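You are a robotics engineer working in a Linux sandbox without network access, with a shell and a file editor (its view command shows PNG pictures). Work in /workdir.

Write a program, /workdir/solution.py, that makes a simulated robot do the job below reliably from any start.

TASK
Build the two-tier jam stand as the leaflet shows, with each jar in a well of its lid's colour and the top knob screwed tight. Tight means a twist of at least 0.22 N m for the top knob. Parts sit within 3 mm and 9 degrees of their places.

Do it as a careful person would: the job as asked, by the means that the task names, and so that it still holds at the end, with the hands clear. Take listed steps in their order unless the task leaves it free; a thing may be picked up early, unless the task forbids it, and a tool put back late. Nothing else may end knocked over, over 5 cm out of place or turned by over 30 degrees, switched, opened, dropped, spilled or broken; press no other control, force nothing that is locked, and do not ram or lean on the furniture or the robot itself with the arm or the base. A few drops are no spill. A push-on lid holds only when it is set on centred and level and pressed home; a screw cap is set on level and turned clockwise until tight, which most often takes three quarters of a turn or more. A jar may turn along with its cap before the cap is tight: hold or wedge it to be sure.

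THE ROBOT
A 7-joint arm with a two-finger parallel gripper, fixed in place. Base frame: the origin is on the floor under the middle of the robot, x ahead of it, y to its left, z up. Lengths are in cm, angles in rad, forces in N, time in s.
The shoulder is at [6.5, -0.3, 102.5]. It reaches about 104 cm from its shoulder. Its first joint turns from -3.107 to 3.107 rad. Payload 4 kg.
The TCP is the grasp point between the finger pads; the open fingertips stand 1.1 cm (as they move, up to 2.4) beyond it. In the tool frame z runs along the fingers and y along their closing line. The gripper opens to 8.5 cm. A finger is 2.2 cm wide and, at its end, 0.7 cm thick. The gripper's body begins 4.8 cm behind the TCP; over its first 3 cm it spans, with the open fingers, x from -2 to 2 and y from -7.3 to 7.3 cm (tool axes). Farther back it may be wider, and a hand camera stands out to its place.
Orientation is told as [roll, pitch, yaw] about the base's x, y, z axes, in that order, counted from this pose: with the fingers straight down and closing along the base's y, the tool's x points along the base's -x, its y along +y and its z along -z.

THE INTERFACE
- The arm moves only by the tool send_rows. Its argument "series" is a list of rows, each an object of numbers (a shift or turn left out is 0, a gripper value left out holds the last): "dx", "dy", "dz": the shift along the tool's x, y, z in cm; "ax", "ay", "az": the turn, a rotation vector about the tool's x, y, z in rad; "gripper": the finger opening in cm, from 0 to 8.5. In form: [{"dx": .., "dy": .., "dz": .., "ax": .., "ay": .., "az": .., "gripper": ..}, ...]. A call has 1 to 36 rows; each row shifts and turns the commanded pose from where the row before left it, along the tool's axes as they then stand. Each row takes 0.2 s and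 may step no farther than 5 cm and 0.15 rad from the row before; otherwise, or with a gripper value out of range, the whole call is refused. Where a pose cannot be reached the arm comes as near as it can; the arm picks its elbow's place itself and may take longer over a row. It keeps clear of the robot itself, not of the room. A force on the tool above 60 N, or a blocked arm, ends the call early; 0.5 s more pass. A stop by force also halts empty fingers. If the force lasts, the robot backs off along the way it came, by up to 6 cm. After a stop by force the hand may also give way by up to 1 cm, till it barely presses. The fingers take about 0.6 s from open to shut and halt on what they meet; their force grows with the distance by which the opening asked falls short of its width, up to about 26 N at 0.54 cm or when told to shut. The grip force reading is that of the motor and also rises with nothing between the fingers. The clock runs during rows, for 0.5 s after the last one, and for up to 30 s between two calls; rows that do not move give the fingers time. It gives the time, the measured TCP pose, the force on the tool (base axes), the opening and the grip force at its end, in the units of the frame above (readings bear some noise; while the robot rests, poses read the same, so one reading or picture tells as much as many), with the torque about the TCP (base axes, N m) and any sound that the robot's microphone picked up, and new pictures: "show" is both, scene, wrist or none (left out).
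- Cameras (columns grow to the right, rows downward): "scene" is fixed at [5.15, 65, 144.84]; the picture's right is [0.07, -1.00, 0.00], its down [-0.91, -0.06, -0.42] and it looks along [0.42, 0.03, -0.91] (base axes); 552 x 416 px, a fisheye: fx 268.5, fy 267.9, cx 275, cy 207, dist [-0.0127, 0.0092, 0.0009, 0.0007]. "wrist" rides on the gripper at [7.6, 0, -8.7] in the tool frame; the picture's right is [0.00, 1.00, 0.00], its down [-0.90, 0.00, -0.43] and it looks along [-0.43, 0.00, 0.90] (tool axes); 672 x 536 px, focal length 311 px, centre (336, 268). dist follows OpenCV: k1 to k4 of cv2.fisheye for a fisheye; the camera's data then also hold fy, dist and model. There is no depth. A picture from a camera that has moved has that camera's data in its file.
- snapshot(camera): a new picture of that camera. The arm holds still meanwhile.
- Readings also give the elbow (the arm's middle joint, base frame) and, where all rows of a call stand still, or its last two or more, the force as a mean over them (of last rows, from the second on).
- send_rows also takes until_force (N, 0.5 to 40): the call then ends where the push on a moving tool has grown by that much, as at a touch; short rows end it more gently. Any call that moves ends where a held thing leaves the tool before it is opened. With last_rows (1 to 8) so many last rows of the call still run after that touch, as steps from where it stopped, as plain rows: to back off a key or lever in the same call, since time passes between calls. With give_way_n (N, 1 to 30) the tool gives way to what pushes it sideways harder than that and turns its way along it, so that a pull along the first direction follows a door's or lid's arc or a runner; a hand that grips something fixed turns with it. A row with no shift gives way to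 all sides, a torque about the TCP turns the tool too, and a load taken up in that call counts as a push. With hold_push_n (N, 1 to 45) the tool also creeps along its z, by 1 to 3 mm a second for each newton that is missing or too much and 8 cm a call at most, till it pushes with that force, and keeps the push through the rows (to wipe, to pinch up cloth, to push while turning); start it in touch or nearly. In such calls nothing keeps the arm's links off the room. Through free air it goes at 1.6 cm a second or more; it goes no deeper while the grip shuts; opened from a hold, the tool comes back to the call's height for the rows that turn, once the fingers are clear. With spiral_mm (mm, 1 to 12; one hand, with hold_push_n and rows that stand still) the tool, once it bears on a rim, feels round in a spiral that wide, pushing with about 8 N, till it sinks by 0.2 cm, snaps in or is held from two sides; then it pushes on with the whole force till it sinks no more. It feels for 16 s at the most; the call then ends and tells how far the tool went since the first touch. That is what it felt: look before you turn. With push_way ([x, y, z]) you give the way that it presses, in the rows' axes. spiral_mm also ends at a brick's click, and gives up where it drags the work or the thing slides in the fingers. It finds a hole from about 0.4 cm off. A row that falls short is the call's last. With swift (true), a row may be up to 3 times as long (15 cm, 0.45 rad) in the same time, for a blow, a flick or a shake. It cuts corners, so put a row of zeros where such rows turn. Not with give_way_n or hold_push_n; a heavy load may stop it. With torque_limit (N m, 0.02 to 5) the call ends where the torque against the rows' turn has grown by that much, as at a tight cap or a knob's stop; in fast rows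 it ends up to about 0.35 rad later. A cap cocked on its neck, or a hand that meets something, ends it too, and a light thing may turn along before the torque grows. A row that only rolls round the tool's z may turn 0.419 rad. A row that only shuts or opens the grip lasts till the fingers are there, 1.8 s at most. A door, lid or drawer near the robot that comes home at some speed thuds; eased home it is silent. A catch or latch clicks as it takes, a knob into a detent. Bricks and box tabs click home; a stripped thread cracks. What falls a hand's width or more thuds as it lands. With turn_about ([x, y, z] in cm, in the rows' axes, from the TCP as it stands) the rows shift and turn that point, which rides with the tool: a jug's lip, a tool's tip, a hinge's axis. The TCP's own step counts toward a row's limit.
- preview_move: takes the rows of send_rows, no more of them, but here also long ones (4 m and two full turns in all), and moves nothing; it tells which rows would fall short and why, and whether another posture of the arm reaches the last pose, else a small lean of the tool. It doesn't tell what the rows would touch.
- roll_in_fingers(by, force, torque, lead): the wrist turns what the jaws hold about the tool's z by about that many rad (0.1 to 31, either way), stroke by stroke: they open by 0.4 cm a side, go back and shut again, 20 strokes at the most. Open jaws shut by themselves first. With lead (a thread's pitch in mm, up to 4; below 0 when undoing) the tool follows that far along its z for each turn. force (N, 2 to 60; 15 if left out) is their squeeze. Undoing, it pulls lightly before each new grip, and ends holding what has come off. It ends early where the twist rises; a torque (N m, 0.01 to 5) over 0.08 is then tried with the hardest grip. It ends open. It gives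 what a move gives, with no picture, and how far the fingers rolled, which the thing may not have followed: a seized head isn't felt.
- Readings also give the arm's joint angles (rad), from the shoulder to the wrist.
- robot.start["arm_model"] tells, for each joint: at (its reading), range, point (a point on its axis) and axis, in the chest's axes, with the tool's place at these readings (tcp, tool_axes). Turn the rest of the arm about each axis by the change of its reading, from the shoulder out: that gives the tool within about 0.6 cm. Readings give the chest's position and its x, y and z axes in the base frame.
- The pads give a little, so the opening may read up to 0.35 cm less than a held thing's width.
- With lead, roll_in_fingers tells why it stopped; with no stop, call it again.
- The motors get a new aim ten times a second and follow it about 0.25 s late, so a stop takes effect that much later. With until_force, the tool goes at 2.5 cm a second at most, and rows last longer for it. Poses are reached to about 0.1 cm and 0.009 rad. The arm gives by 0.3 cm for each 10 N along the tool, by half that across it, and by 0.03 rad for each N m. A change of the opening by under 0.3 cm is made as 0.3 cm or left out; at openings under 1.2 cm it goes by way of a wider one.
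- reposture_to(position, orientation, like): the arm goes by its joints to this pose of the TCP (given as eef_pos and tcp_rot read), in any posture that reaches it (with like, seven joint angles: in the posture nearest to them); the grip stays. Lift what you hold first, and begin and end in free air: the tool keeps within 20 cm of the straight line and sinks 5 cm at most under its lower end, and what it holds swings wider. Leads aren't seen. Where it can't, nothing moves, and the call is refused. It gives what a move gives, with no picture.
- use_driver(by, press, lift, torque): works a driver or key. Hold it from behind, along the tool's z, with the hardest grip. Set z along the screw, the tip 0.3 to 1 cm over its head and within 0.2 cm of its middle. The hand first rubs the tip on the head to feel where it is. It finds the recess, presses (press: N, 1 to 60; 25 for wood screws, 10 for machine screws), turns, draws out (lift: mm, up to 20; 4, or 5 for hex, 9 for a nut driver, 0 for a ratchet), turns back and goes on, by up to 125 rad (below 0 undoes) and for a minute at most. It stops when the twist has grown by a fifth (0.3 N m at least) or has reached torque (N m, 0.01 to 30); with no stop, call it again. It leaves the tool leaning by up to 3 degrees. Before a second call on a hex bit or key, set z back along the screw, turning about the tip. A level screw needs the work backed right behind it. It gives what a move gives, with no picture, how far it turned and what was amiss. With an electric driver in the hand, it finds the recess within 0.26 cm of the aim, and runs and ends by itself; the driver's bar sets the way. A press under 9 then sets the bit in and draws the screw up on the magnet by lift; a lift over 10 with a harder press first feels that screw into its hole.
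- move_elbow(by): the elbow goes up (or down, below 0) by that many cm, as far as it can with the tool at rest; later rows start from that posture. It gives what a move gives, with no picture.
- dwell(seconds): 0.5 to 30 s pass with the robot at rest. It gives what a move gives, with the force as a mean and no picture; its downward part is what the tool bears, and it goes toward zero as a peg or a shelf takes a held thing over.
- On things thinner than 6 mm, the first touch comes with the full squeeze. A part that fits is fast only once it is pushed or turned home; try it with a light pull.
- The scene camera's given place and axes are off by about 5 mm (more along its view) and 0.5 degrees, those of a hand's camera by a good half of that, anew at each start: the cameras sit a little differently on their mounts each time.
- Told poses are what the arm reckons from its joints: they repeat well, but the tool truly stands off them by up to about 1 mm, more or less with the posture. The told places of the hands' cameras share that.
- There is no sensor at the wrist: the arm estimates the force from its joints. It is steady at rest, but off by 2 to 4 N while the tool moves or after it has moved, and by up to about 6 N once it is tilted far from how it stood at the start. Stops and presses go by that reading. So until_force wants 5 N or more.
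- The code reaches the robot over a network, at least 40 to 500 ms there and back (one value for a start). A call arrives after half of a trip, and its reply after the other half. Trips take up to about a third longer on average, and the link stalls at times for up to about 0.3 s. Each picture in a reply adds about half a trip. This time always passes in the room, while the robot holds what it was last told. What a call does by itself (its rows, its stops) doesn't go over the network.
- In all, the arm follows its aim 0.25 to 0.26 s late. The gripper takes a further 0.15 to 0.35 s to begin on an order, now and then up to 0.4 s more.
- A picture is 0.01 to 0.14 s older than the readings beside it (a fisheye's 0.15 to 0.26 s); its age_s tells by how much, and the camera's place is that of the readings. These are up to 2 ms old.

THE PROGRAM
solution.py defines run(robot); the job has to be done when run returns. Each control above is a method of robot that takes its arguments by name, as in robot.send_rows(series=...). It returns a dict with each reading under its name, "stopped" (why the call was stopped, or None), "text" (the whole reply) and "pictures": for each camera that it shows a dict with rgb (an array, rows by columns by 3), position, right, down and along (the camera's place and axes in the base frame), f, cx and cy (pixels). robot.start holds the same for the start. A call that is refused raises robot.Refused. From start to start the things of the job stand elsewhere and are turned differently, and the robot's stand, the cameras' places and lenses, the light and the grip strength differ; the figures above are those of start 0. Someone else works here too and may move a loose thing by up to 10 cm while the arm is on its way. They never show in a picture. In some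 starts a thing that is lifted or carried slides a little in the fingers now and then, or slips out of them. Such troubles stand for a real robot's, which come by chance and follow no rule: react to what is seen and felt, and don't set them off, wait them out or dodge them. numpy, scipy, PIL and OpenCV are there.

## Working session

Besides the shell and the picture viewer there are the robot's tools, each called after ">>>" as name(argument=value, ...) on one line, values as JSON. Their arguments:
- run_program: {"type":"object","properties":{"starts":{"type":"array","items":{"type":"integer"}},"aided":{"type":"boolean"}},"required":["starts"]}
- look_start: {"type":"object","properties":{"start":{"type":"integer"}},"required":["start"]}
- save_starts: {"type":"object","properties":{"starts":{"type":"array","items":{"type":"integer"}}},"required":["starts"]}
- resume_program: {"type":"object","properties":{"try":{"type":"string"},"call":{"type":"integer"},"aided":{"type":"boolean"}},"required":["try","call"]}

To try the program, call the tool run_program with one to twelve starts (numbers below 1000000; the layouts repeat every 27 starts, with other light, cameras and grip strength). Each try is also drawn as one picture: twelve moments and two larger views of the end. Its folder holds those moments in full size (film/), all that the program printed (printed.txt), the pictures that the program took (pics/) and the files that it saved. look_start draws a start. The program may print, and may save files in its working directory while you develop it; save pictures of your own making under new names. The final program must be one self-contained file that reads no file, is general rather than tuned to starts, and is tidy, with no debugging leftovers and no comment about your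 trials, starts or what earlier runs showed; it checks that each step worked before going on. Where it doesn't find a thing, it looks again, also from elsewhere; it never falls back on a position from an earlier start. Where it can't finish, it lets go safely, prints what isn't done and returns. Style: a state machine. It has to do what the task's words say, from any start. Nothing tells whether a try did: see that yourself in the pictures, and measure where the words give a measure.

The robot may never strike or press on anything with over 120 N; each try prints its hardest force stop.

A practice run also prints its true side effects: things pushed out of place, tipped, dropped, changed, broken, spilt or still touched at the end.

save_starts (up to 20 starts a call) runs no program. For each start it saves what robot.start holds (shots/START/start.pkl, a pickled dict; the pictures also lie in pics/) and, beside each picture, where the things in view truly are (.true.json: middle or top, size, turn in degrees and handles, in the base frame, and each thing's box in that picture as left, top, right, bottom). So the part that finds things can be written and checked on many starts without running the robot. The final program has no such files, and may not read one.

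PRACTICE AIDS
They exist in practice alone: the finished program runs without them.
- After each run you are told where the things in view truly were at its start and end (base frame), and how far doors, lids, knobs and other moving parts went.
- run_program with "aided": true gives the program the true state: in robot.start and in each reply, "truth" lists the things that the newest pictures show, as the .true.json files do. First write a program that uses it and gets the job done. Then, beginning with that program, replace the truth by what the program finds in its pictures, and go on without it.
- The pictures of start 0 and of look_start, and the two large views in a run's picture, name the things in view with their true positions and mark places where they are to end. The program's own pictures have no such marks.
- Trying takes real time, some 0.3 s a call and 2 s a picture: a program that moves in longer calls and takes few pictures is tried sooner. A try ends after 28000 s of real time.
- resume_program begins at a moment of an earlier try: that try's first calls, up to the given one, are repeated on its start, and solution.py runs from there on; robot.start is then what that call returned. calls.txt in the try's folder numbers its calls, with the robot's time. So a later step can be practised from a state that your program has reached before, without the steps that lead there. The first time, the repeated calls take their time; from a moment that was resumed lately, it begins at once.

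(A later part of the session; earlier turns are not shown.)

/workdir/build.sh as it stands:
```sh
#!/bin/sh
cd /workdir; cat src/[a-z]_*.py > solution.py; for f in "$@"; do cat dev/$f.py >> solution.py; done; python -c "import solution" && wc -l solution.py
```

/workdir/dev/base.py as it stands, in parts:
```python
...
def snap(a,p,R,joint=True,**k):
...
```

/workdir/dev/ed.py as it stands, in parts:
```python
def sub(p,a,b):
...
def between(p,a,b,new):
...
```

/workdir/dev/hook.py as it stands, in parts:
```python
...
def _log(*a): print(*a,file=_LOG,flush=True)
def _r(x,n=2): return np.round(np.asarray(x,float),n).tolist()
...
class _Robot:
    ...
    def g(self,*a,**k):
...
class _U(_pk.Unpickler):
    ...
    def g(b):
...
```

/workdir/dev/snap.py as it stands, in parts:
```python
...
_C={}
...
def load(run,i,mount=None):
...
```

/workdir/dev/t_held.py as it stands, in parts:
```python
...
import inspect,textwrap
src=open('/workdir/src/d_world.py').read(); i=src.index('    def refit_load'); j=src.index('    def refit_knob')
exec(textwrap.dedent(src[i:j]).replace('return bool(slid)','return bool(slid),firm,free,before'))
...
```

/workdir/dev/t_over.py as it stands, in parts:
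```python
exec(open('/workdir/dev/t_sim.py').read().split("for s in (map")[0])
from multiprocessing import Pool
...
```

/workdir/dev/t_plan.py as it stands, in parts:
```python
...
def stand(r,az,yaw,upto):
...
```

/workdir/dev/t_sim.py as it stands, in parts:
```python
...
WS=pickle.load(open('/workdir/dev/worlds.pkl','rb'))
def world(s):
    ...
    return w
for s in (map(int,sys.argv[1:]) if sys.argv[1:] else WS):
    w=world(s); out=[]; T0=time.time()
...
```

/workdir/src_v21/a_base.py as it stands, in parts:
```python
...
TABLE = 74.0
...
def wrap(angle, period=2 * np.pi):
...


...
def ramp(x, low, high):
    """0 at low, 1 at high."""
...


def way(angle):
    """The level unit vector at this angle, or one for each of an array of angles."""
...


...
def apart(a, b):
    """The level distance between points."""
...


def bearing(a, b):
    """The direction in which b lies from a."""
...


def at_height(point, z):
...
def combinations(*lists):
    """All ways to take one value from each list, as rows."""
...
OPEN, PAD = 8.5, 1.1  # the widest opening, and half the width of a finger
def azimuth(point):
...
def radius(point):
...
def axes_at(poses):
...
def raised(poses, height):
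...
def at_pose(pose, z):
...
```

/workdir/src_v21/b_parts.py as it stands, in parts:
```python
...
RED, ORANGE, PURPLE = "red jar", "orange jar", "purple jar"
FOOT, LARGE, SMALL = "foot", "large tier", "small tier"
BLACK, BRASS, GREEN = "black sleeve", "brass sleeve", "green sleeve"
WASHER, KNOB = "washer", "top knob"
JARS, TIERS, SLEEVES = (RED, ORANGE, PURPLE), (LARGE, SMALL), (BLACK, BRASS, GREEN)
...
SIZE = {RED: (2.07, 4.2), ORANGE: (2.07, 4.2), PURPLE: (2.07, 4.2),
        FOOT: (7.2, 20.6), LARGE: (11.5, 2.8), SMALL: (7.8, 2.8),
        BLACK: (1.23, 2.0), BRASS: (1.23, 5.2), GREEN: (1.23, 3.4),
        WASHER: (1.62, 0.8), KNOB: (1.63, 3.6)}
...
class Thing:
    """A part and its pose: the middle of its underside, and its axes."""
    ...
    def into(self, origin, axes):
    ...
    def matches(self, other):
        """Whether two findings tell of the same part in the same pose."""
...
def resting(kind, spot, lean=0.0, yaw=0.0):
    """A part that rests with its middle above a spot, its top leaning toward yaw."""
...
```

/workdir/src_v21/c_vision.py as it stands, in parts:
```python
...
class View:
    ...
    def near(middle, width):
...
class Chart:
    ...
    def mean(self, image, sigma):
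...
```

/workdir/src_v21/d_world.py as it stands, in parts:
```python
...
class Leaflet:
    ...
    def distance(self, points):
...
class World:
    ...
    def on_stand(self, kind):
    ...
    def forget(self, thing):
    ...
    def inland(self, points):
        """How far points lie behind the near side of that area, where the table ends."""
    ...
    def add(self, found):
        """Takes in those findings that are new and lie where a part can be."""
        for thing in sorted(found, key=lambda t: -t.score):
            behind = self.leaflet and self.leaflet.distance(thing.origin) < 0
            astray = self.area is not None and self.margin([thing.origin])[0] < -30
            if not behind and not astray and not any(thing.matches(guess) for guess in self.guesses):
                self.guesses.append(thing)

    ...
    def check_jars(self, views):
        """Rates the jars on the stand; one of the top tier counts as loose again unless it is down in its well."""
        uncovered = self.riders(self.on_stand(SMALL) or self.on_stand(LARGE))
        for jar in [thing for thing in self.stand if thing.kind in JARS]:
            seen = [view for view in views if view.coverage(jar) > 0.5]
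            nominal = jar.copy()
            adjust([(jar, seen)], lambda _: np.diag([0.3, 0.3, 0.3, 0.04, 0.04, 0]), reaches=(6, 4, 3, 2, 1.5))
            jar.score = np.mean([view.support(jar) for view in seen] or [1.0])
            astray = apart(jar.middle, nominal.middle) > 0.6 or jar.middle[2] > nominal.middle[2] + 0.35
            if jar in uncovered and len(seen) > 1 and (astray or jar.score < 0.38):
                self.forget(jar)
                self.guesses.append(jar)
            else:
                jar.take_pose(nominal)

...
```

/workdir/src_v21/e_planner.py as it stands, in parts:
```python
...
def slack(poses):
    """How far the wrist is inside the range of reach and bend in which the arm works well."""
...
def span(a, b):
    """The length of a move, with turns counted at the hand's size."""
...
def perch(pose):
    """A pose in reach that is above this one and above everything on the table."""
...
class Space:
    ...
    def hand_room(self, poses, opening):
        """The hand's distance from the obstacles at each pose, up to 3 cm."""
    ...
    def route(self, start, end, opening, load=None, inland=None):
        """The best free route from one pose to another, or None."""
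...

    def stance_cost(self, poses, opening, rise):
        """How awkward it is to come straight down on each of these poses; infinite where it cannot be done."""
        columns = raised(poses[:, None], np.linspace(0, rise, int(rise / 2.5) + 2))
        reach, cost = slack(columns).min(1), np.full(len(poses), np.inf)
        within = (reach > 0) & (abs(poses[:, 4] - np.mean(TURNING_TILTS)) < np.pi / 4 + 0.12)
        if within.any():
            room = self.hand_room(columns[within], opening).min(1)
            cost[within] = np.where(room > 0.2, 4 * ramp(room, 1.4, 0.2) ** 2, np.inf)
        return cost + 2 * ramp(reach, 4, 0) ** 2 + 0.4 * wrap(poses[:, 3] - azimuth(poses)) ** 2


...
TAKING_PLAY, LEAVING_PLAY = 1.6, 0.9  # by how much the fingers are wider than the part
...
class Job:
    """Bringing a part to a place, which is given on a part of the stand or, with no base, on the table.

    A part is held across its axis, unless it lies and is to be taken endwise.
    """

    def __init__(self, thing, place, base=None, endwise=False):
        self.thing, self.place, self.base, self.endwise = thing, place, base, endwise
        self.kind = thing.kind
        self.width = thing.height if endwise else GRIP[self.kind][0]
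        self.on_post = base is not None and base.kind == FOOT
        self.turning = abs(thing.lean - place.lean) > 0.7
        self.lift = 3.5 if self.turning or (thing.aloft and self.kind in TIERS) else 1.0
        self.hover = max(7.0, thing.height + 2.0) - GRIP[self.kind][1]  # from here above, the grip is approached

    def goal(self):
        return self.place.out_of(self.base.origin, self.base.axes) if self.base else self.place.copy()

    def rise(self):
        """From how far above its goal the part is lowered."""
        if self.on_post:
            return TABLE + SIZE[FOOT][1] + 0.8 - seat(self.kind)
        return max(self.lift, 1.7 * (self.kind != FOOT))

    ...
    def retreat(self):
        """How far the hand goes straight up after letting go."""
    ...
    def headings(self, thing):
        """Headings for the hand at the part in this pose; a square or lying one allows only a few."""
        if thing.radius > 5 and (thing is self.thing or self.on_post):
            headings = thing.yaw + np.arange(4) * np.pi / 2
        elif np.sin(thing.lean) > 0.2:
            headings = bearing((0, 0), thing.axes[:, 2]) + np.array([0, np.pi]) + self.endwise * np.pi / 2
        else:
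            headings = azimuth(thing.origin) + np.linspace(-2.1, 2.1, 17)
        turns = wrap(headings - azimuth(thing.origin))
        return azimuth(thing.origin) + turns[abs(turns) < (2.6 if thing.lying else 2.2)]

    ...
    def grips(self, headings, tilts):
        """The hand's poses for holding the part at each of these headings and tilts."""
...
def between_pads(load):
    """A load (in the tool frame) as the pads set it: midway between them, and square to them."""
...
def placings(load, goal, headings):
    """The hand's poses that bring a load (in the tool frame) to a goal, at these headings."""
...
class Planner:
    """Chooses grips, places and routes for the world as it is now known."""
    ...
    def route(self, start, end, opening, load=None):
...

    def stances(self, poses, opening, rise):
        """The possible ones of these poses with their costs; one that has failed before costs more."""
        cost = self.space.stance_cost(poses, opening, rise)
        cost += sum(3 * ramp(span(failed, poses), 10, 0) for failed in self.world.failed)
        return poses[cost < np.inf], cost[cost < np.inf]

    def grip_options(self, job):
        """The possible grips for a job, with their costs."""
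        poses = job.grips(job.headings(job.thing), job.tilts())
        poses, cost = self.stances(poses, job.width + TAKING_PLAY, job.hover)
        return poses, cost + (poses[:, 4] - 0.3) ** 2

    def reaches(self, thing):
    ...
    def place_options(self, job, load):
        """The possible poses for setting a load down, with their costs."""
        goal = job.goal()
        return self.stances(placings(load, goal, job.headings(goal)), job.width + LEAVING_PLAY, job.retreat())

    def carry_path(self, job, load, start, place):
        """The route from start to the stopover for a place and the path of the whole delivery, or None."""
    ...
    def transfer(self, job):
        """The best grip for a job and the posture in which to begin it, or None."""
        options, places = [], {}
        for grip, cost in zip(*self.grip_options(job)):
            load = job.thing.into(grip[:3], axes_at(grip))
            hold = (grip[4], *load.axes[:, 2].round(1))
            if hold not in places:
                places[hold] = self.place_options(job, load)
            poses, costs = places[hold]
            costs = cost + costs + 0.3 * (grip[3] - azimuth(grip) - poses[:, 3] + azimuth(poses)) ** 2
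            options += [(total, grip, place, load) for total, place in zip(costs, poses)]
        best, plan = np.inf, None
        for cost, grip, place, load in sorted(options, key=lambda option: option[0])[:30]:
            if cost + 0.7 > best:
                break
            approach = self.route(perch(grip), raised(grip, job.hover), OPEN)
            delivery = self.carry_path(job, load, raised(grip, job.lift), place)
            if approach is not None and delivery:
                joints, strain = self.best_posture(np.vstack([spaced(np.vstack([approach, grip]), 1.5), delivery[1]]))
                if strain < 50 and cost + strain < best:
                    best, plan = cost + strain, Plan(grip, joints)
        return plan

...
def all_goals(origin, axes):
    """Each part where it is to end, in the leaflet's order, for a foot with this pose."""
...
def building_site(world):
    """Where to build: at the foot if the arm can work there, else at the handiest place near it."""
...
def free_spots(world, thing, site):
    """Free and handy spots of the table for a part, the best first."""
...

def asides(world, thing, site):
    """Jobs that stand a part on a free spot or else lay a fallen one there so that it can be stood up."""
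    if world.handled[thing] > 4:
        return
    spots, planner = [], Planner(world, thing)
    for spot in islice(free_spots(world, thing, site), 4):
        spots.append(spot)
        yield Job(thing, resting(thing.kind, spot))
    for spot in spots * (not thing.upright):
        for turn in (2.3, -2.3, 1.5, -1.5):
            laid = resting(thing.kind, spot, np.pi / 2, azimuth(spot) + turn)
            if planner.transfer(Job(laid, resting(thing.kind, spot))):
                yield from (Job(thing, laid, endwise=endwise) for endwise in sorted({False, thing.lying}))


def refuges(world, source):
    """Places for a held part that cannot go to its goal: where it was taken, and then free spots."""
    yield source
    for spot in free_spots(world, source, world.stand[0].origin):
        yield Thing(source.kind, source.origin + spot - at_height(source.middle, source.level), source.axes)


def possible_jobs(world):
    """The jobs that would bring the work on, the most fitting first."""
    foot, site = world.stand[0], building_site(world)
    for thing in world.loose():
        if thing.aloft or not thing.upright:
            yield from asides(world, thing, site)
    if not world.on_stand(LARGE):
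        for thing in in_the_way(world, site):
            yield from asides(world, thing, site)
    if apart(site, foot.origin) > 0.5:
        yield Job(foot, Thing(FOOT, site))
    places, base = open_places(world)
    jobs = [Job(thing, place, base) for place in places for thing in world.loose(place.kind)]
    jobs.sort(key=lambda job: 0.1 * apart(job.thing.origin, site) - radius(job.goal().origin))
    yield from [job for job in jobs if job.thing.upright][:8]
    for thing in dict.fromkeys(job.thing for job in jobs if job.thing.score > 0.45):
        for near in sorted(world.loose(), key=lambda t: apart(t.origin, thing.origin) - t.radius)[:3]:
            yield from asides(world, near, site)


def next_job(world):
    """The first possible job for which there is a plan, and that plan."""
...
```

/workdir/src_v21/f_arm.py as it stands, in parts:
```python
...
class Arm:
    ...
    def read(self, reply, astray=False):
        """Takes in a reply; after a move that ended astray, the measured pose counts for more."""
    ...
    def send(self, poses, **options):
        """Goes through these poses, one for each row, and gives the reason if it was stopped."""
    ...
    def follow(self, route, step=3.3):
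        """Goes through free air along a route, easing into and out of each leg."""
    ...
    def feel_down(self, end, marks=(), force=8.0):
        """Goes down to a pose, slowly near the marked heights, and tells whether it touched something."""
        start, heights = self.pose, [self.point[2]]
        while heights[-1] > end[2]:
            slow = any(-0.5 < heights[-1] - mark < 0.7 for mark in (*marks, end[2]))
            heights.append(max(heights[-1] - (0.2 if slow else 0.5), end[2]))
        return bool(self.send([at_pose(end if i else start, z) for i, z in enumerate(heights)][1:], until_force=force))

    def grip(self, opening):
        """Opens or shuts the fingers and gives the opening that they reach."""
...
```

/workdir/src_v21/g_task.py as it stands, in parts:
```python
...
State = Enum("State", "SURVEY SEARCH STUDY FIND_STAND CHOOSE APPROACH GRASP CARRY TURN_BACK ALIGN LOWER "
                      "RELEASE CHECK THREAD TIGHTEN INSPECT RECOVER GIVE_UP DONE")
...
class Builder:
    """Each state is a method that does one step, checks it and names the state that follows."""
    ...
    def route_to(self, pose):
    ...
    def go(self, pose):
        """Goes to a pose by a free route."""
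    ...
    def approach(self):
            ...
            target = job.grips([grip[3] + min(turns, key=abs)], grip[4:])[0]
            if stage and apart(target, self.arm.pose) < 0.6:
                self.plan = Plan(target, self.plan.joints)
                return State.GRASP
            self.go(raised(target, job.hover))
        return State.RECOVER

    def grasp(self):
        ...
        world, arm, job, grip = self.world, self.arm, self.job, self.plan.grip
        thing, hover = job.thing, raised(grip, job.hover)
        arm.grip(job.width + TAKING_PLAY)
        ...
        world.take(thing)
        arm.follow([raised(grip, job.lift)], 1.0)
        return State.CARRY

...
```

View /workdir/pics/a.png

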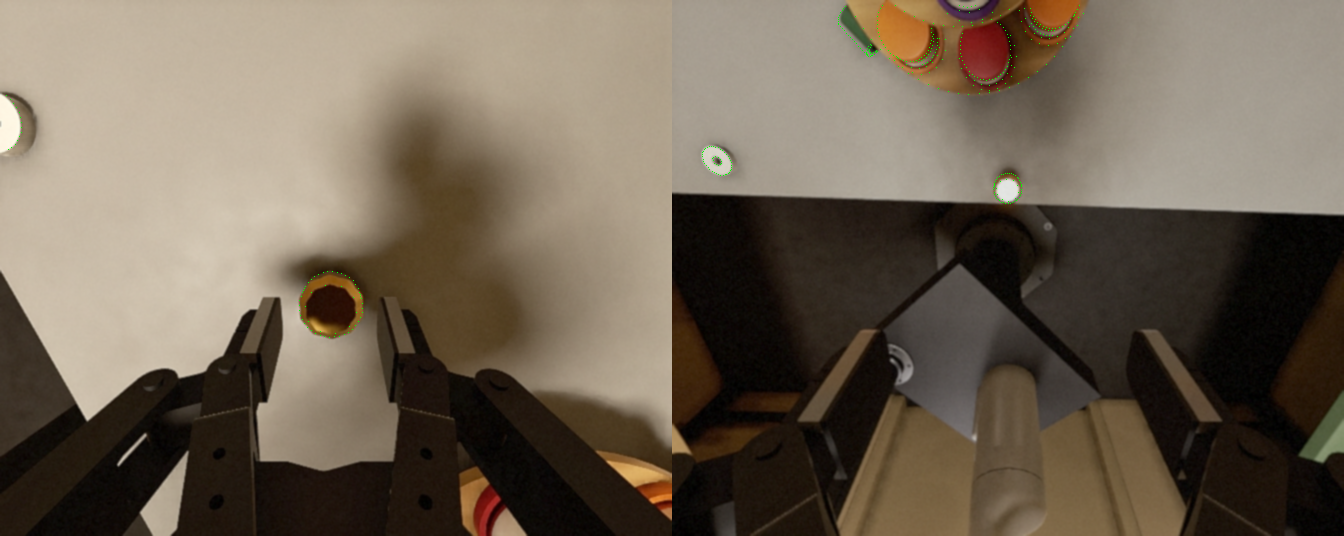

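```bash
cd /workdir && cat > dev/t_rim3.py <<'E'
# share of random fallen parts near the stand for which there is a plan
import sys,os
src=open('/workdir/dev/t_sim.py').read(); exec(src[:src.index('for s in (map')])
rng=np.random.default_rng(int(os.environ.get('SEED',0))); res=[]; T0=time.time()
for n in range(int(sys.argv[1])):
    s=list(WS)[n%len(WS)]; w=world(s); site=building_site(w); goals=all_goals(site,w.stand[0].axes)
    kind=[RED,RED,PURPLE,PURPLE,BRASS,GREEN,WASHER,KNOB][n%8]
    idx=max(i for i,g in enumerate(goals) if g.kind==kind)
    w.stand=goals[:idx]; r=SIZE[kind][0]
    d=rng.uniform(13.3,18) if kind in JARS else rng.uniform(10,16); b=rng.uniform(-np.pi,np.pi)
    up=kind==WASHER or rng.random()<.2
    t=resting(kind,site+d*way(azimuth(site)+b),0 if up else np.pi/2,rng.random()*6.28); t.score=.8
    if w.leaflet.distance(t.middle)<2.2: continue
    w.guesses=[t]
    t0=time.time(); job,plan=next_job(w)
    res.append(bool(job))
    if not job or getattr(job,'cramped',0): print(s,kind,'up' if up else 'lying','d %.1f b %.1f r %.0f'%(d,b,radius(t.middle)),'leaf %.0f'%w.leaflet.distance(t.middle),'OK e%d t%.2f'%(job.endwise,plan.grip[4]) if job else 'NONE','%.0fs'%(time.time()-t0),flush=True)
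print(np.mean(res),len(res),round(time.time()-T0))
E
cp -r src src_v21b 2>/dev/null; rm -rf src_v21b; ./build.sh >/dev/null; timeout 550 python dev/t_rim3.py 96 | tail -50; sed -n '/def upright/,$p' src/b_parts.py
```

```text
2 brass sleeve lying d 15.2 b 0.3 r 77 leaf 7 NONE 6s
7 green sleeve lying d 10.2 b -2.4 r 55 leaf 34 NONE 16s
21 red jar lying d 14.8 b -0.1 r 74 leaf 4 NONE 6s
4 purple jar lying d 14.9 b -0.7 r 73 leaf 6 NONE 5s
13 green sleeve up d 11.4 b 2.4 r 54 leaf 29 NONE 1s
15 washer up d 10.9 b -0.3 r 74 leaf 5 NONE 1s
19 top knob lying d 11.4 b -2.8 r 43 leaf 32 NONE 10s
2 red jar lying d 13.7 b 0.5 r 74 leaf 11 NONE 6s
12 purple jar lying d 15.6 b -0.5 r 76 leaf 3 NONE 6s
20 brass sleeve lying d 15.7 b -0.3 r 69 leaf 7 NONE 6s
21 green sleeve lying d 13.2 b 1.8 r 58 leaf 22 NONE 13s
4 top knob lying d 14.4 b 2.7 r 49 leaf 31 NONE 13s
15 purple jar lying d 14.4 b 1.9 r 61 leaf 19 NONE 9s
7 green sleeve lying d 10.1 b 1.6 r 62 leaf 29 NONE 14s
1 washer up d 10.4 b 2.1 r 49 leaf 25 NONE 2s
12 top knob lying d 12.1 b -0.4 r 72 leaf 7 NONE 6s
20 red jar lying d 14.5 b -1.6 r 55 leaf 21 NONE 7s
21 red jar lying d 13.9 b -1.3 r 64 leaf 12 NONE 6s
10 brass sleeve lying d 13.3 b 0.6 r 58 leaf 27 NONE 11s
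13 green sleeve up d 12.4 b 2.6 r 52 leaf 31 NONE 1s
15 washer up d 12.5 b 2.1 r 59 leaf 20 NONE 1s
19 top knob lying d 12.2 b -2.6 r 44 leaf 32 NONE 9s
7 red jar lying d 13.6 b -0.7 r 72 leaf 18 NONE 10s
21 green sleeve lying d 14.9 b 1.1 r 68 leaf 12 NONE 11s
4 top knob lying d 10.8 b 1.1 r 67 leaf 14 NONE 19s
13 red jar lying d 14.2 b 0.2 r 76 leaf 9 NONE 8s
2 brass sleeve lying d 14.0 b -1.9 r 59 leaf 15 NONE 7s
1 washer up d 11.1 b -0.7 r 63 leaf 17 NONE 1s
10 brass sleeve lying d 14.7 b -2.6 r 35 leaf 42 NONE 6s
13 green sleeve lying d 14.8 b -0.1 r 77 leaf 7 NONE 6s
20 brass sleeve lying d 12.2 b -0.5 r 65 leaf 11 NONE 6s
21 green sleeve lying d 12.4 b -3.1 r 47 leaf 28 NONE 8s
25 washer up d 10.8 b 1.3 r 50 leaf 25 NONE 2s
19 purple jar lying d 13.6 b -0.1 r 68 leaf 10 NONE 7s
20 red jar lying d 14.1 b -0.7 r 66 leaf 11 NONE 10s
10 brass sleeve lying d 11.1 b 1.1 r 52 leaf 33 NONE 11s
15 washer up d 11.0 b 2.4 r 56 leaf 22 NONE 2s
21 green sleeve lying d 13.5 b -0.1 r 73 leaf 4 NONE 6s
25 washer up d 10.1 b 0.5 r 55 leaf 19 NONE 2s
0.5851063829787234 94 335
    def upright(self):
        return bool(self.lean < 0.6)

    @property
    def lying(self):
        return bool(abs(self.lean - np.pi / 2) < np.pi / 2 - 0.6)

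    @property
    def level(self):
        """The height of what the thing rests on."""
        return self.middle[2] - (self.radius if self.lying else self.height / 2)

    @property
    def aloft(self):
        """Whether the thing rests on another part."""
        return bool(self.level > TABLE + 0.4)

    def matches(self, other):
        """Whether two findings tell of the same part in the same pose."""
        parallel = self.axes[:, 2] @ other.axes[:, 2]
        parallel = parallel if self.kind == KNOB else abs(parallel)
        return self.kind == other.kind and np.linalg.norm(self.middle - other.middle) < 1.5 and parallel > 0.95

    def edges(self, eye):
        """Points, tangents and weights of the edges that are seen from eye."""
        found = outline(self.kind, (eye - self.origin) @ self.axes, self.upright)
        return self.point(found[:, :3]), found[:, 3:6] @ self.axes.T, found[:, 6]

    def solids(self):
        """Upright cylinders (x, y, radius, bottom, top) that enclose the thing."""
        if self.lying:
            overhang = max(self.height / 2 - 0.6 * self.radius, 0)
            middles = self.middle + np.outer((-overhang, 0, overhang), self.axes[:, 2])
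            return np.array([[x, y, 1.05 * self.radius, z - self.radius, z + self.radius] for x, y, z in middles])
        if self.kind == FOOT:
            shape = [(self.radius, FOOT_RIM), (4.0, 1.8), (POST * 2 ** 0.5, self.height)]
        elif self.kind in TIERS:
            shape = [(self.radius, RING), (HUB * 2 ** 0.5, self.height)]
        else:
            shape = [(self.radius, self.height)]
        x, y, z = self.middle - self.height / 2 * UP
        sway = np.sin(self.lean) * (self.lean > 0.1)
        return np.array([[x, y, r, z - sway * r, z + top + sway * r] for r, top in shape])


def resting(kind, spot, lean=0.0, yaw=0.0):
    """A part that rests with its middle above a spot, its top leaning toward yaw."""
    thing = Thing(kind, spot, spin(2, yaw) @ spin(1, lean))
    thing.origin += spot - at_height(thing.middle, thing.level)
    return thing


def solids_of(things):
    return np.vstack([np.zeros((0, 5))] + [thing.solids() for thing in things])


def carry_along(things, before, after):
    """Moves things as if they were fixed to a part that went from one pose to another."""
    for thing in things:
        thing.take_pose(thing.into(before.origin, before.axes).out_of(after.origin, after.axes))


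def shift_along(things, before, after):
    """Shifts things by as much as a part went from one pose to another."""
    for thing in things:
        thing.origin = thing.origin + after.origin - before.origin
```

```bash
cd /workdir && cat > /tmp/e1.py <<'E'
exec(open('/workdir/dev/ed.py').read())
P='src/e_planner.py'; G='src/g_task.py'
sub(P,'''    def stance_cost(self, poses, opening, rise):
        """How awkward it is to come straight down on each of these poses; infinite where it cannot be done."""
        columns = raised(poses[:, None], np.linspace(0, rise, int(rise / 2.5) + 2))
''','''    def stance_cost(self, poses, starts, opening):
        """How awkward it is to come down on each of these poses from its start; infinite where it cannot be done."""
        columns = np.linspace(poses, starts, int(span(poses, starts).max(initial=0) / 2.5) + 2, axis=1)
''')
sub(P,'''    A part is held across its axis, unless it lies and is to be taken endwise.
    """

    def __init__(self, thing, place, base=None, endwise=False):
        self.thing, self.place, self.base, self.endwise = thing, place, base, endwise
''','''    A part is held across its axis, unless it lies and is to be taken endwise. Where it is
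    cramped, the hand comes along its fingers instead of straight down, and may take it askew.
    """

    def __init__(self, thing, place, base=None, endwise=False, cramped=False):
        self.thing, self.place, self.base, self.endwise, self.cramped = thing, place, base, endwise, cramped
''')
sub(P,'''    def rise(self):
        """From how far above its goal''','''    def above(self, grips, height):
        """The poses at this height on the way to these grips."""
        back = way(grips[..., 3]) * np.tan(grips[..., 4:]) * height * self.cramped
        return raised(grips, height) - back @ np.eye(3, 5)

    def rise(self):
        """From how far above its goal''')
sub(P,'''            headings = bearing((0, 0), thing.axes[:, 2]) + np.array([0, np.pi]) + self.endwise * np.pi / 2
''','''            askew = np.linspace(-0.36, 0.36, 5) if self.cramped and thing is self.thing else [0]
            headings = bearing((0, 0), thing.axes[:, 2]) + combinations((0, np.pi), askew).sum(1)
            headings += self.endwise * np.pi / 2
''')
sub(P,'''    def stances(self, poses, opening, rise):''','''    def stances(self, poses, starts, opening):''')
sub(P,'self.space.stance_cost(poses, opening, rise)','self.space.stance_cost(poses, starts, opening)')
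sub(P,'self.stances(poses, job.width + TAKING_PLAY, job.hover)','self.stances(poses, job.above(poses, job.hover), job.width + TAKING_PLAY)')
sub(P,'''        return self.stances(placings(load, goal, job.headings(goal)), job.width + LEAVING_PLAY, job.retreat())
''','''        poses = placings(load, goal, job.headings(goal))
        return self.stances(poses, raised(poses, job.retreat()), job.width + LEAVING_PLAY)
''')
sub(P,'load = job.thing.into(grip[:3], axes_at(grip))','load = between_pads(job.thing.into(grip[:3], axes_at(grip)))')
sub(P,'''self.route(perch(grip), raised(grip, job.hover), OPEN)
            delivery = self.carry_path(job, load, raised(grip, job.lift), place)''','''self.route(perch(grip), job.above(grip, job.hover), OPEN)
            delivery = self.carry_path(job, load, job.above(grip, job.lift), place)''')
between(P,'def asides(','def refuges(','''def asides(world, thing, site):
    """Jobs that stand a part on a free spot or else lay a fallen one there so that it can be stood up."""
    if world.handled[thing] > 4:
        return
    spots, planner = list(islice(free_spots(world, thing, site), 4)), Planner(world, thing)
    for cramped in (False, True):
        yield from (Job(thing, resting(thing.kind, spot), cramped=cramped) for spot in spots)
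        holds = [endwise for endwise in sorted({False, thing.lying})
                 if len(planner.grip_options(Job(thing, thing, None, endwise, cramped))[0])]
        for spot in spots if holds and not thing.upright else ():
            for turn in (2.3, -2.3, 1.5, -1.5):
                laid = resting(thing.kind, spot, np.pi / 2, azimuth(spot) + turn)
                if planner.transfer(Job(laid, resting(thing.kind, spot))):
                    yield from (Job(thing, laid, None, endwise, cramped) for endwise in holds)


''')
sub(P,'''            yield from asides(world, near, site)
''','''            if apart(near.middle, thing.middle) < near.radius + thing.radius + 9:
                yield from asides(world, near, site)
''')
sub(G,'''            if stage and apart(target, self.arm.pose) < 0.6:''','''            hover = job.above(target, job.hover)
            if stage and apart(hover, self.arm.pose) < 0.6:''')
sub(G,'self.go(raised(target, job.hover))','self.go(hover)')
sub(G,'thing, hover = job.thing, raised(grip, job.hover)','thing, hover = job.thing, job.above(grip, job.hover)')
sub(G,'arm.follow([raised(grip, job.lift)], 1.0)','arm.follow([job.above(grip, job.lift)], 1.0)')
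sub('src/f_arm.py','''        return bool(self.send([at_pose(end if i else start, z) for i, z in enumerate(heights)][1:], until_force=force))''','''        return bool(self.send([end + (start - end) * ramp(z, end[2], start[2]) for z in heights[1:]], until_force=force))''')
E
cat dev/ed.py; python /tmp/e1.py; ./build.sh; grep -n "stance_cost\|job.hover\|job.lift" dev/hook.py; (timeout 570 python dev/t_rim3.py 96 | tail -50)
```

```text
def sub(p,a,b):
    p='/workdir/'+p; s=open(p).read(); assert s.count(a)>=1,(p,a); open(p,'w').write(s.replace(a,b))
def between(p,a,b,new):
    p='/workdir/'+p; s=open(p).read(); i=s.index(a); j=s.index(b,i) if b else len(s); open(p,'w').write(s[:i]+new+s[j:])
2396 solution.py
2 brass sleeve lying d 15.2 b 0.3 r 77 leaf 7 OK e1 t0.30 1s
7 green sleeve lying d 10.2 b -2.4 r 55 leaf 34 OK e0 t1.05 1s
21 red jar lying d 14.8 b -0.1 r 74 leaf 4 NONE 1s
4 purple jar lying d 14.9 b -0.7 r 73 leaf 6 NONE 1s
13 green sleeve up d 11.4 b 2.4 r 54 leaf 29 NONE 4s
15 washer up d 10.9 b -0.3 r 74 leaf 5 NONE 2s
19 top knob lying d 11.4 b -2.8 r 43 leaf 32 NONE 2s
2 red jar lying d 13.7 b 0.5 r 74 leaf 11 NONE 1s
12 purple jar lying d 15.6 b -0.5 r 76 leaf 3 NONE 1s
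20 brass sleeve lying d 15.7 b -0.3 r 69 leaf 7 OK e0 t0.00 1s
21 green sleeve lying d 13.2 b 1.8 r 58 leaf 22 OK e1 t0.45 1s
4 top knob lying d 14.4 b 2.7 r 49 leaf 31 OK e0 t0.45 2s
15 purple jar lying d 14.4 b 1.9 r 61 leaf 19 OK e0 t0.45 2s
7 green sleeve lying d 10.1 b 1.6 r 62 leaf 29 NONE 2s
1 washer up d 10.4 b 2.1 r 49 leaf 25 OK e0 t1.05 2s
12 top knob lying d 12.1 b -0.4 r 72 leaf 7 NONE 1s
20 red jar lying d 14.5 b -1.6 r 55 leaf 21 OK e0 t0.60 1s
21 red jar lying d 13.9 b -1.3 r 64 leaf 12 OK e1 t1.05 1s
10 brass sleeve lying d 13.3 b 0.6 r 58 leaf 27 OK e1 t0.45 1s
13 green sleeve up d 12.4 b 2.6 r 52 leaf 31 OK e0 t1.05 2s
15 washer up d 12.5 b 2.1 r 59 leaf 20 OK e0 t0.75 2s
19 top knob lying d 12.2 b -2.6 r 44 leaf 32 OK e1 t0.60 1s
7 red jar lying d 13.6 b -0.7 r 72 leaf 18 NONE 1s
21 green sleeve lying d 14.9 b 1.1 r 68 leaf 12 NONE 1s
4 top knob lying d 10.8 b 1.1 r 67 leaf 14 NONE 2s
13 red jar lying d 14.2 b 0.2 r 76 leaf 9 NONE 29s
2 brass sleeve lying d 14.0 b -1.9 r 59 leaf 15 OK e0 t1.05 2s
1 washer up d 11.1 b -0.7 r 63 leaf 17 NONE 4s
10 brass sleeve lying d 14.7 b -2.6 r 35 leaf 42 OK e0 t0.15 1s
13 green sleeve lying d 14.8 b -0.1 r 77 leaf 7 NONE 1s
20 brass sleeve lying d 12.2 b -0.5 r 65 leaf 11 OK e0 t-0.15 3s
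21 green sleeve lying d 12.4 b -3.1 r 47 leaf 28 OK e1 t0.45 2s
25 washer up d 10.8 b 1.3 r 50 leaf 25 NONE 13s
19 purple jar lying d 13.6 b -0.1 r 68 leaf 10 NONE 1s
20 red jar lying d 14.1 b -0.7 r 66 leaf 11 OK e0 t-0.15 1s
10 brass sleeve lying d 11.1 b 1.1 r 52 leaf 33 OK e0 t-0.52 3s
15 washer up d 11.0 b 2.4 r 56 leaf 22 OK e0 t1.05 2s
21 green sleeve lying d 13.5 b -0.1 r 73 leaf 4 NONE 1s
25 washer up d 10.1 b 0.5 r 55 leaf 19 NONE 4s
0.7978723404255319 94 167
```

```bash
cd /workdir && cat > /tmp/e2.py <<'E'
exec(open('/workdir/dev/ed.py').read())
P='src/e_planner.py'; W='src/d_world.py'
sub(P,'np.linspace(-0.36, 0.36, 5)','np.linspace(-0.32, 0.32, 5)')
sub(P,'''        return poses, cost + (poses[:, 4] - 0.3) ** 2
''','''        along = (axes_at(poses)[..., 1] @ job.thing.axes[:, 2]) ** 2  # 0 or 1, unless the grip is askew
        return poses, cost + (poses[:, 4] - 0.3) ** 2 + 12 * along * (1 - along)
''')
sub(W,'''            if not behind and not astray and not any(thing.matches(guess) for guess in self.guesses):
''','''            if not behind and not astray and not any(thing.matches(known) for known in self.guesses + self.stand):
''')
sub(W,'''                self.forget(jar)
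                self.guesses.append(jar)
''','''                self.forget(jar)
                self.add([jar] if jar.score > 0.25 else [])
''')
E
python /tmp/e2.py; ./build.sh; (timeout 570 python dev/t_rim3.py 96 | tail -1) & (FALL=0.3 timeout 570 python dev/t_sim.py 1 5 9 14 | cut -c1-1500); wait
cat > dev/t_rim4.py <<'E'
import sys; sys.argv=['x']
exec(open('/workdir/dev/snap.py').read())
for run,i,d in pickle.load(open('dev/rim.pkl','rb')):
    _C[run]={i:d}; w,v=load(run,i); w.held=None
    j,p=next_job(w); print(run,j and (j.kind,j.endwise,j.cramped,p.grip.round(2),j.place.lean))
E
python dev/t_rim4.py
```

```text
2397 solution.py
1 foot r 54 missing {}
   *pur[1>0](r59 h1.2 t-0.52 1s) *ora[1>1](r58 h0.1 t0.15 1s) *ora[1>0](r65 h-2.3 t-0.52 0s) *pur[1>0](r45 h0.5 t-0.52 1s) *red[1>0](r37 h1.1 t-0.52 0s) 18
0.7978723404255319 94 165
031_start76 ('red jar', True, True, array([54.75, 52.38, 77.27,  0.7 ,  0.15]), 1.5707963267948966)
031_start63 ('green sleeve', True, True, array([27.55, 46.44, 76.7 , -0.14,  0.45]), 1.5707963267948966)Traceback (most recent call last):
  File "/workdir/dev/t_sim.py", line 11, in <module>
    w=world(s); out=[]; T0=time.time()
  File "/workdir/dev/t_sim.py", line 4, in world
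    d=WS[s]; w=World(); w.area=d['area']; w.leaflet=Leaflet.__new__(Leaflet); w.leaflet.__dict__=d['leaflet']
      ~~^^^
KeyError: 5
```

```bash
cd /workdir && cat dev/hook.py
```

```text
# ================================================================ development hook
import pickle as _pk, time as _tm
_TN={'jam stand foot':FOOT,'large tier':LARGE,'small tier':SMALL,'strawberry jam jar':RED,'marmalade jar':ORANGE,'grape jelly jar':PURPLE,'short black sleeve':BLACK,'long brass sleeve':BRASS,'green sleeve':GREEN,'thick washer':WASHER,'top knob':KNOB}
_LOG=open('log.txt','w'); _SNAP=[]; _B=[None]; _CALLS=[0]
def _log(*a): print(*a,file=_LOG,flush=True)
def _r(x,n=2): return np.round(np.asarray(x,float),n).tolist()
def _truth(reply):
    T=reply.get('truth') or []; T=T['things'] if isinstance(T,dict) else T
    return [t for t in T if t['name'] in _TN]
def _err(thing,reply=None):
    T=[t for t in _truth(reply or _B[0].arm.reply) if _TN[t['name']]==thing.kind]
    if not T: return 'n/a'
    m=thing.middle; t=min(T,key=lambda t:np.linalg.norm(np.array(t['centre'])-m))
    s=f"err{_r(m-t['centre'])} tilt {t.get('tilt')}/{np.degrees(thing.lean):.1f}"
    if thing.radius>5: s+=f" dyaw {np.degrees(wrap(thing.yaw-np.radians(t['yaw']),np.pi/2)):.1f}"
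    return s
def _dump(t): return t and (t.kind,t.origin.copy(),t.axes.copy(),float(t.score))
_ARMED=[False]; _DROP=0; _DROPS=Counter(); _RNG=[None]
class _Robot:
    def __init__(s,r): s._r=r; s.start=r.start; s.Refused=r.Refused
    def __getattr__(s,name):
        def call(**k):
            b=_B[0]
            if _ARMED[0] and name=='send_rows':
                _ARMED[0]=False; n=int(_RNG[0].integers(5,21)); kind=b.job.kind
                if n<len(k['series']) and _RNG[0].random()<_DROP*(0 if kind==FOOT or _DROPS[kind]>(kind in JARS) or not b.job.base else .25 if kind in JARS else .65):
                    _DROPS[kind]+=1; S=k['series'][:n]; S[n-3]['gripper']=b.arm.width+1.0
                    s._r.send_rows(series=S); rep=dict(s._r.send_rows(series=[{'gripper':0.0}])); _CALLS[0]+=2
                    rep['stopped']=f'INJECTED row {n}: the held thing left the tool'; _log('    #%d'%_CALLS[0],rep['stopped']); return rep
            try: rep=getattr(s._r,name)(**k)
            except s._r.Refused as e: _log('    REFUSED',name,str(e)[:200]); raise
            _CALLS[0]+=1
            if name=='roll_in_fingers' and rep['stopped']: _log('    TEXT',rep['text'][rep['text'].find('fingers rolled'):].replace('\n',' | '))
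            extra=[l for l in rep['text'].split('\n') if any(w in l for w in('reach','sound','thud','click','crack','short'))]
            if rep['stopped'] or extra or name=='roll_in_fingers': _log(f"    #{_CALLS[0]} {name} t{rep.get('time_s')} pos{rep['eef_pos']} F{rep['contact_force']} M{rep['moment']} w{rep['grip_width']} q{_r(rep['joint angles'],1)}",rep['stopped'],extra, rep['text'][rep['text'].find('fingers rolled'):][:34].replace('\n',' | ') if name=='roll_in_fingers' else '')
            return rep
        return call
def _wrap(cls,name,after):
    f=getattr(cls,name)
    def g(self,*a,**k):
        out=f(self,*a,**k); after(self,out,*a); return out
    setattr(cls,name,g)
def _pic(b,view):
    w=b.world; rep=dict(b.arm.reply); p=dict(rep['pictures']['wrist']); p['rgb']=cv2.imencode('.png',np.asarray(p['rgb'],np.uint8))[1]; rep['pictures']={'wrist':p}
    _SNAP.append(dict(reply=rep,offset=w.mount.offset.copy(),cast=w.mount.cast.copy(),stand=[_dump(t) for t in w.stand],guesses=[_dump(t) for t in w.guesses],held=_dump(w.held),leaflet=w.leaflet and dict(w.leaflet.__dict__),area=w.area,state=_STATE[0],job=b.job and _dump(b.job.thing)))
    _log(f'  pic {len(_SNAP)-1}',*(['ODD',_odd(rep)] if _odd(rep) else []))
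_STATE=['']
_wrap(Builder,'picture',_pic)
_wrap(World,'refit_load',lambda w,o,v:_log('    load',_err(w.held),o,'sup %.2f cov %.2f'%(w.held.score,v.coverage(w.held)),'slid %.2f'%np.linalg.norm(_B[0].load.out_of(v.tcp,v.tool).origin-w.held.origin)))
_wrap(World,'refit_knob',lambda w,o,v,k:_log('    knob z %.2f sup %.2f'%(k.origin[2],o)))
_wrap(World,'confirms',lambda w,o,v,t:_log('    confirms',o,t.kind,_err(t),'sup %.2f cov %.2f'%(v.support(t),v.coverage(t))))
_wrap(World,'find_stand',lambda w,o,v:_log('    find_stand',o,_err(w.stand[0])))
_wrap(World,'check_jars',lambda w,o,v:_log('    jars',[round(float(t.score),2) for t in w.stand if t.kind in JARS],'loose',[(t.kind,_r(t.origin),round(float(t.score),2)) for t in w.guesses if t.level>74.4]))
def _odd(rep): return [(_TN[t['name']],t['centre'],t.get('tilt')) for t in _truth(rep) if (t.get('tilt') or 0)>6]
_wrap(World,'refit_post',lambda w,o,v:_log('    post',_err(w.stand[0]),'sup %.2f cov %.2f'%(v.support(w.stand[0]),v.coverage(w.stand[0]))))
_wrap(World,'refit_tier',lambda w,o,v,t:_log('    tier',_err(t),'sup %.2f cov %.2f'%(v.support(t),v.coverage(t))))
_wrap(World,'stand_is_there',lambda w,o,v:_log('    stand',o,w.landmark(v).kind,'sup %.2f cov %.2f'%(v.support(w.landmark(v)),v.coverage(w.landmark(v))),_err(w.landmark(v))))
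_wrap(World,'calibrate',lambda w,o,*a:_log('    mount',_r(w.mount.offset,4),'missing',dict(w.wanted()-Counter(t.kind for t in w.loose())),'low',[(t.kind,round(float(t.score),2)) for t in w.loose() if t.score<.55]))
import io as _io
_SAVED={}; _RESUME=None; _ALL=Counter()
class _P(_pk.Pickler):
    def persistent_id(s,o): return o.__name__ if isinstance(o,type) and globals().get(o.__name__) is o and o is not Counter else None
class _U(_pk.Unpickler):
    def persistent_load(s,n): return globals()[n]
def _save(b,name):
    d={k:v for k,v in b.__dict__.items() if k not in('robot','arm','views','visits','plan')}; d['plan']=b.plan and tuple(b.plan); d['aim']=(b.arm.point,b.arm.axes)
    f=_io.BytesIO(); _P(f).dump(d); _SAVED[_CALLS[0],name]=f.getvalue()
def _restore(b,run,call,name):
    d=_U(_io.BytesIO(_pk.load(open(f'/workdir/runs/{run}/states.pkl','rb'))[call,name])).load()
    b.arm.point,b.arm.axes=d.pop('aim'); d['plan']=d['plan'] and Plan(*d['plan']); b.__dict__.update(d); _CALLS[0]=call
    Builder.survey=lambda b: State[name.upper()]
def _state(name):
    f=getattr(Builder,name)
    def g(b):
        _save(b,name); _STATE[0]=name; _ARMED[0]=name=='carry'; t0=_tm.process_time()
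        if name=='recover' and b.load: _log('    truth of load',_err(b.load.out_of(*tool_pose(b.arm.reply))),'load at',_r(b.load.out_of(*tool_pose(b.arm.reply)).origin,1))
        _log(f"{name.upper()} #{_CALLS[0]} t{b.arm.reply.get('time_s')} pose{_r(b.arm.pose)} q{_r(b.arm.joints,1)}")
        out=f(b); j=b.job
        if name=='choose' and j and out is State.APPROACH: _log(f"  JOB {j.kind} {'' if j.base else 'ASIDE'} from{_r(j.thing.origin,1)} lean {j.thing.lean:.1f}>{j.place.lean:.1f} score {j.thing.score:.2f} to{_r(j.goal().origin,1)} grip h{b.plan.grip[3]-azimuth(b.plan.grip):.2f} t{b.plan.grip[4]:.2f} cpu {_tm.process_time()-t0:.1f}")
        if name=='approach': _log('    thing',_err(j.thing),'score %.2f'%j.thing.score)
        if name=='study': _log('    foot',_err(b.world.stand[0]))
        if name=='grasp': _log('    width',b.arm.width)
        if name=='grasp' and b.load: _log('    gripped',_err(b.load.out_of(*tool_pose(b.arm.reply))),b.arm.reply['grip_force'])
        if name=='carry' and b.load: _log('    carried',_err(b.load.out_of(*tool_pose(b.arm.reply))),b.arm.width,b.arm.reply['contact_force'])
        if name=='lower' and b.load: _log('    lowered',_err(b.load.out_of(*tool_pose(b.arm.reply))),'above goal %.2f'%(b.load.out_of(*tool_pose(b.arm.reply)).origin[2]-j.goal().origin[2]),b.arm.reply['contact_force'])
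        if name=='search': _log('    missing',dict(b.world.missing()),'FALLEN',[(t.kind,_r(t.middle,1),round(np.degrees(t.lean)),round(float(t.score),2)) for t in b.world.loose() if t.lean>.1 or t.level>74.4])
        _ALL[name]+=1
        return out
    setattr(Builder,name,g)
for _s in State:
    if hasattr(Builder,_s.name.lower()): _state(_s.name.lower())
def _final(b):
    w,arm=b.world,b.arm
    if b.twists<2: return
    T={}
    for d in _SNAP[-3:]:
        for t in _truth(d['reply']): T[t['name'],tuple(np.round(np.array(t['centre'])/.5))]=t
    tiers={_TN[t['name']]:t for t in T.values() if _TN[t['name']] in TIERS}; out=[]
    for t in T.values():
        k=_TN[t['name']]; tier=tiers.get(SMALL if k==PURPLE else LARGE)
        if k in JARS and tier:
            c=np.array(tier['centre']); out.append(min(float(apart(t['centre'],c+spin(2,np.radians(tier['yaw']))@m)) for m,j in wells(_TN[tier['name']]) if j==k))
    _log('FINAL jar offsets',_r(sorted(out)),'tilts',max(t.get('tilt') or 0 for t in T.values()) if T else None)
    if not _MEASURE: return
    knob=w.on_stand(KNOB); b.job=Job(knob,knob,w.stand[0]); pose=b.job.grips([azimuth(knob.origin)+.5],[0.0])[0]
    b.swing(perch(pose)); b.go(raised(pose,2.5)); arm.follow([pose])
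    def turn(n,a,tag):
        r=[]
        for _ in range(n):
            rep=b.robot.send_rows(series=[{'az':a},{},{},{}]); r.append((round(float(wrap(rep['tcp_rot'][2]-y0)),3),rep['moment'][2]))
        _log('TWIST',tag,r)
    y0=arm.reply['tcp_rot'][2]
    turn(4,-.02,'free back'); turn(4,.02,'free on'); b.robot.send_rows(series=[{'gripper':0.0}]); turn(10,-.015,'undo'); turn(14,.015,'on'); b.robot.send_rows(series=[{'gripper':5.0}]); b.robot.send_rows(series=[{'dz':-3}]*3)
_MEASURE=False; _SEED=0
def run(robot):
    b=_B[0]=Builder(_Robot(robot)); t0=_tm.time()
    _RNG[0]=np.random.default_rng(int(abs(sum(robot.start['eef_pos']))*100)+_SEED)
    if _RESUME: _restore(b,*_RESUME)
    try: b.work(); _final(b)
    finally:
        _pk.dump(_SAVED,open('states.pkl','wb'))
        _log('END real',round(_tm.time()-t0),'cpu',round(_tm.process_time()),dict(_ALL)); [_pk.dump(_SNAP[i:i+20],open(f'snaps{i//20:03}.pkl','wb')) for i in range(0,len(_SNAP),20)]
        print('end',{k:v for k,v in _ALL.items() if k in('search','study','grasp','lower','recover','tighten','inspect','find_stand')})
```

```bash
cd /workdir && cat > dev/rim.py <<'E'
_carry=Builder.carry
def _rim_carry(b):
    w,j,R=b.world,b.job,_RNG[0]
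    if j.base and j.thing.radius<5 and w.on_stand(LARGE) and not _DROPS[j.kind] and (j.kind not in JARS or R.random()<.5):
        for _ in range(12):
            site=w.stand[0].origin; d=11.5+R.choice([0.5*j.thing.radius,j.thing.radius+0.25]); a=azimuth(site)+R.choice([-1,1])*R.uniform(.6,2.2)
            spot=at_height(site+d*way(a),TABLE+R.uniform(6.5,8))
            if w.inland(spot[None])[0]<6: continue
            pose=placings(b.load,Thing(j.kind,spot),np.array([azimuth(spot)+np.clip(wrap(a+np.pi-azimuth(spot)),-1.2,1.2)]))[0]
            if slack(pose)>1 and Planner(w).space.hand_room(pose[None],j.width+1.2)[0]>.4 and b.route_to(pose) is not None:
                _DROPS[j.kind]+=1; b.go(pose); b.arm.grip(b.arm.width+1.0); _log('    INJECTED rim: the held thing left the tool',_r(spot,1)); return State.RECOVER
    return _carry(b)
Builder.carry=_rim_carry
E
python - <<'E'
exec(open('/workdir/dev/ed.py').read())
sub('dev/hook.py',"""{'' if j.base else 'ASIDE'} from""","""{'' if j.base else 'ASIDE'} {'CRAMPED'*j.cramped}{'ENDWISE'*j.endwise} from""")
E
./build.sh hook rim; cp -r src src_v22
```

```text
2535 solution.py
```

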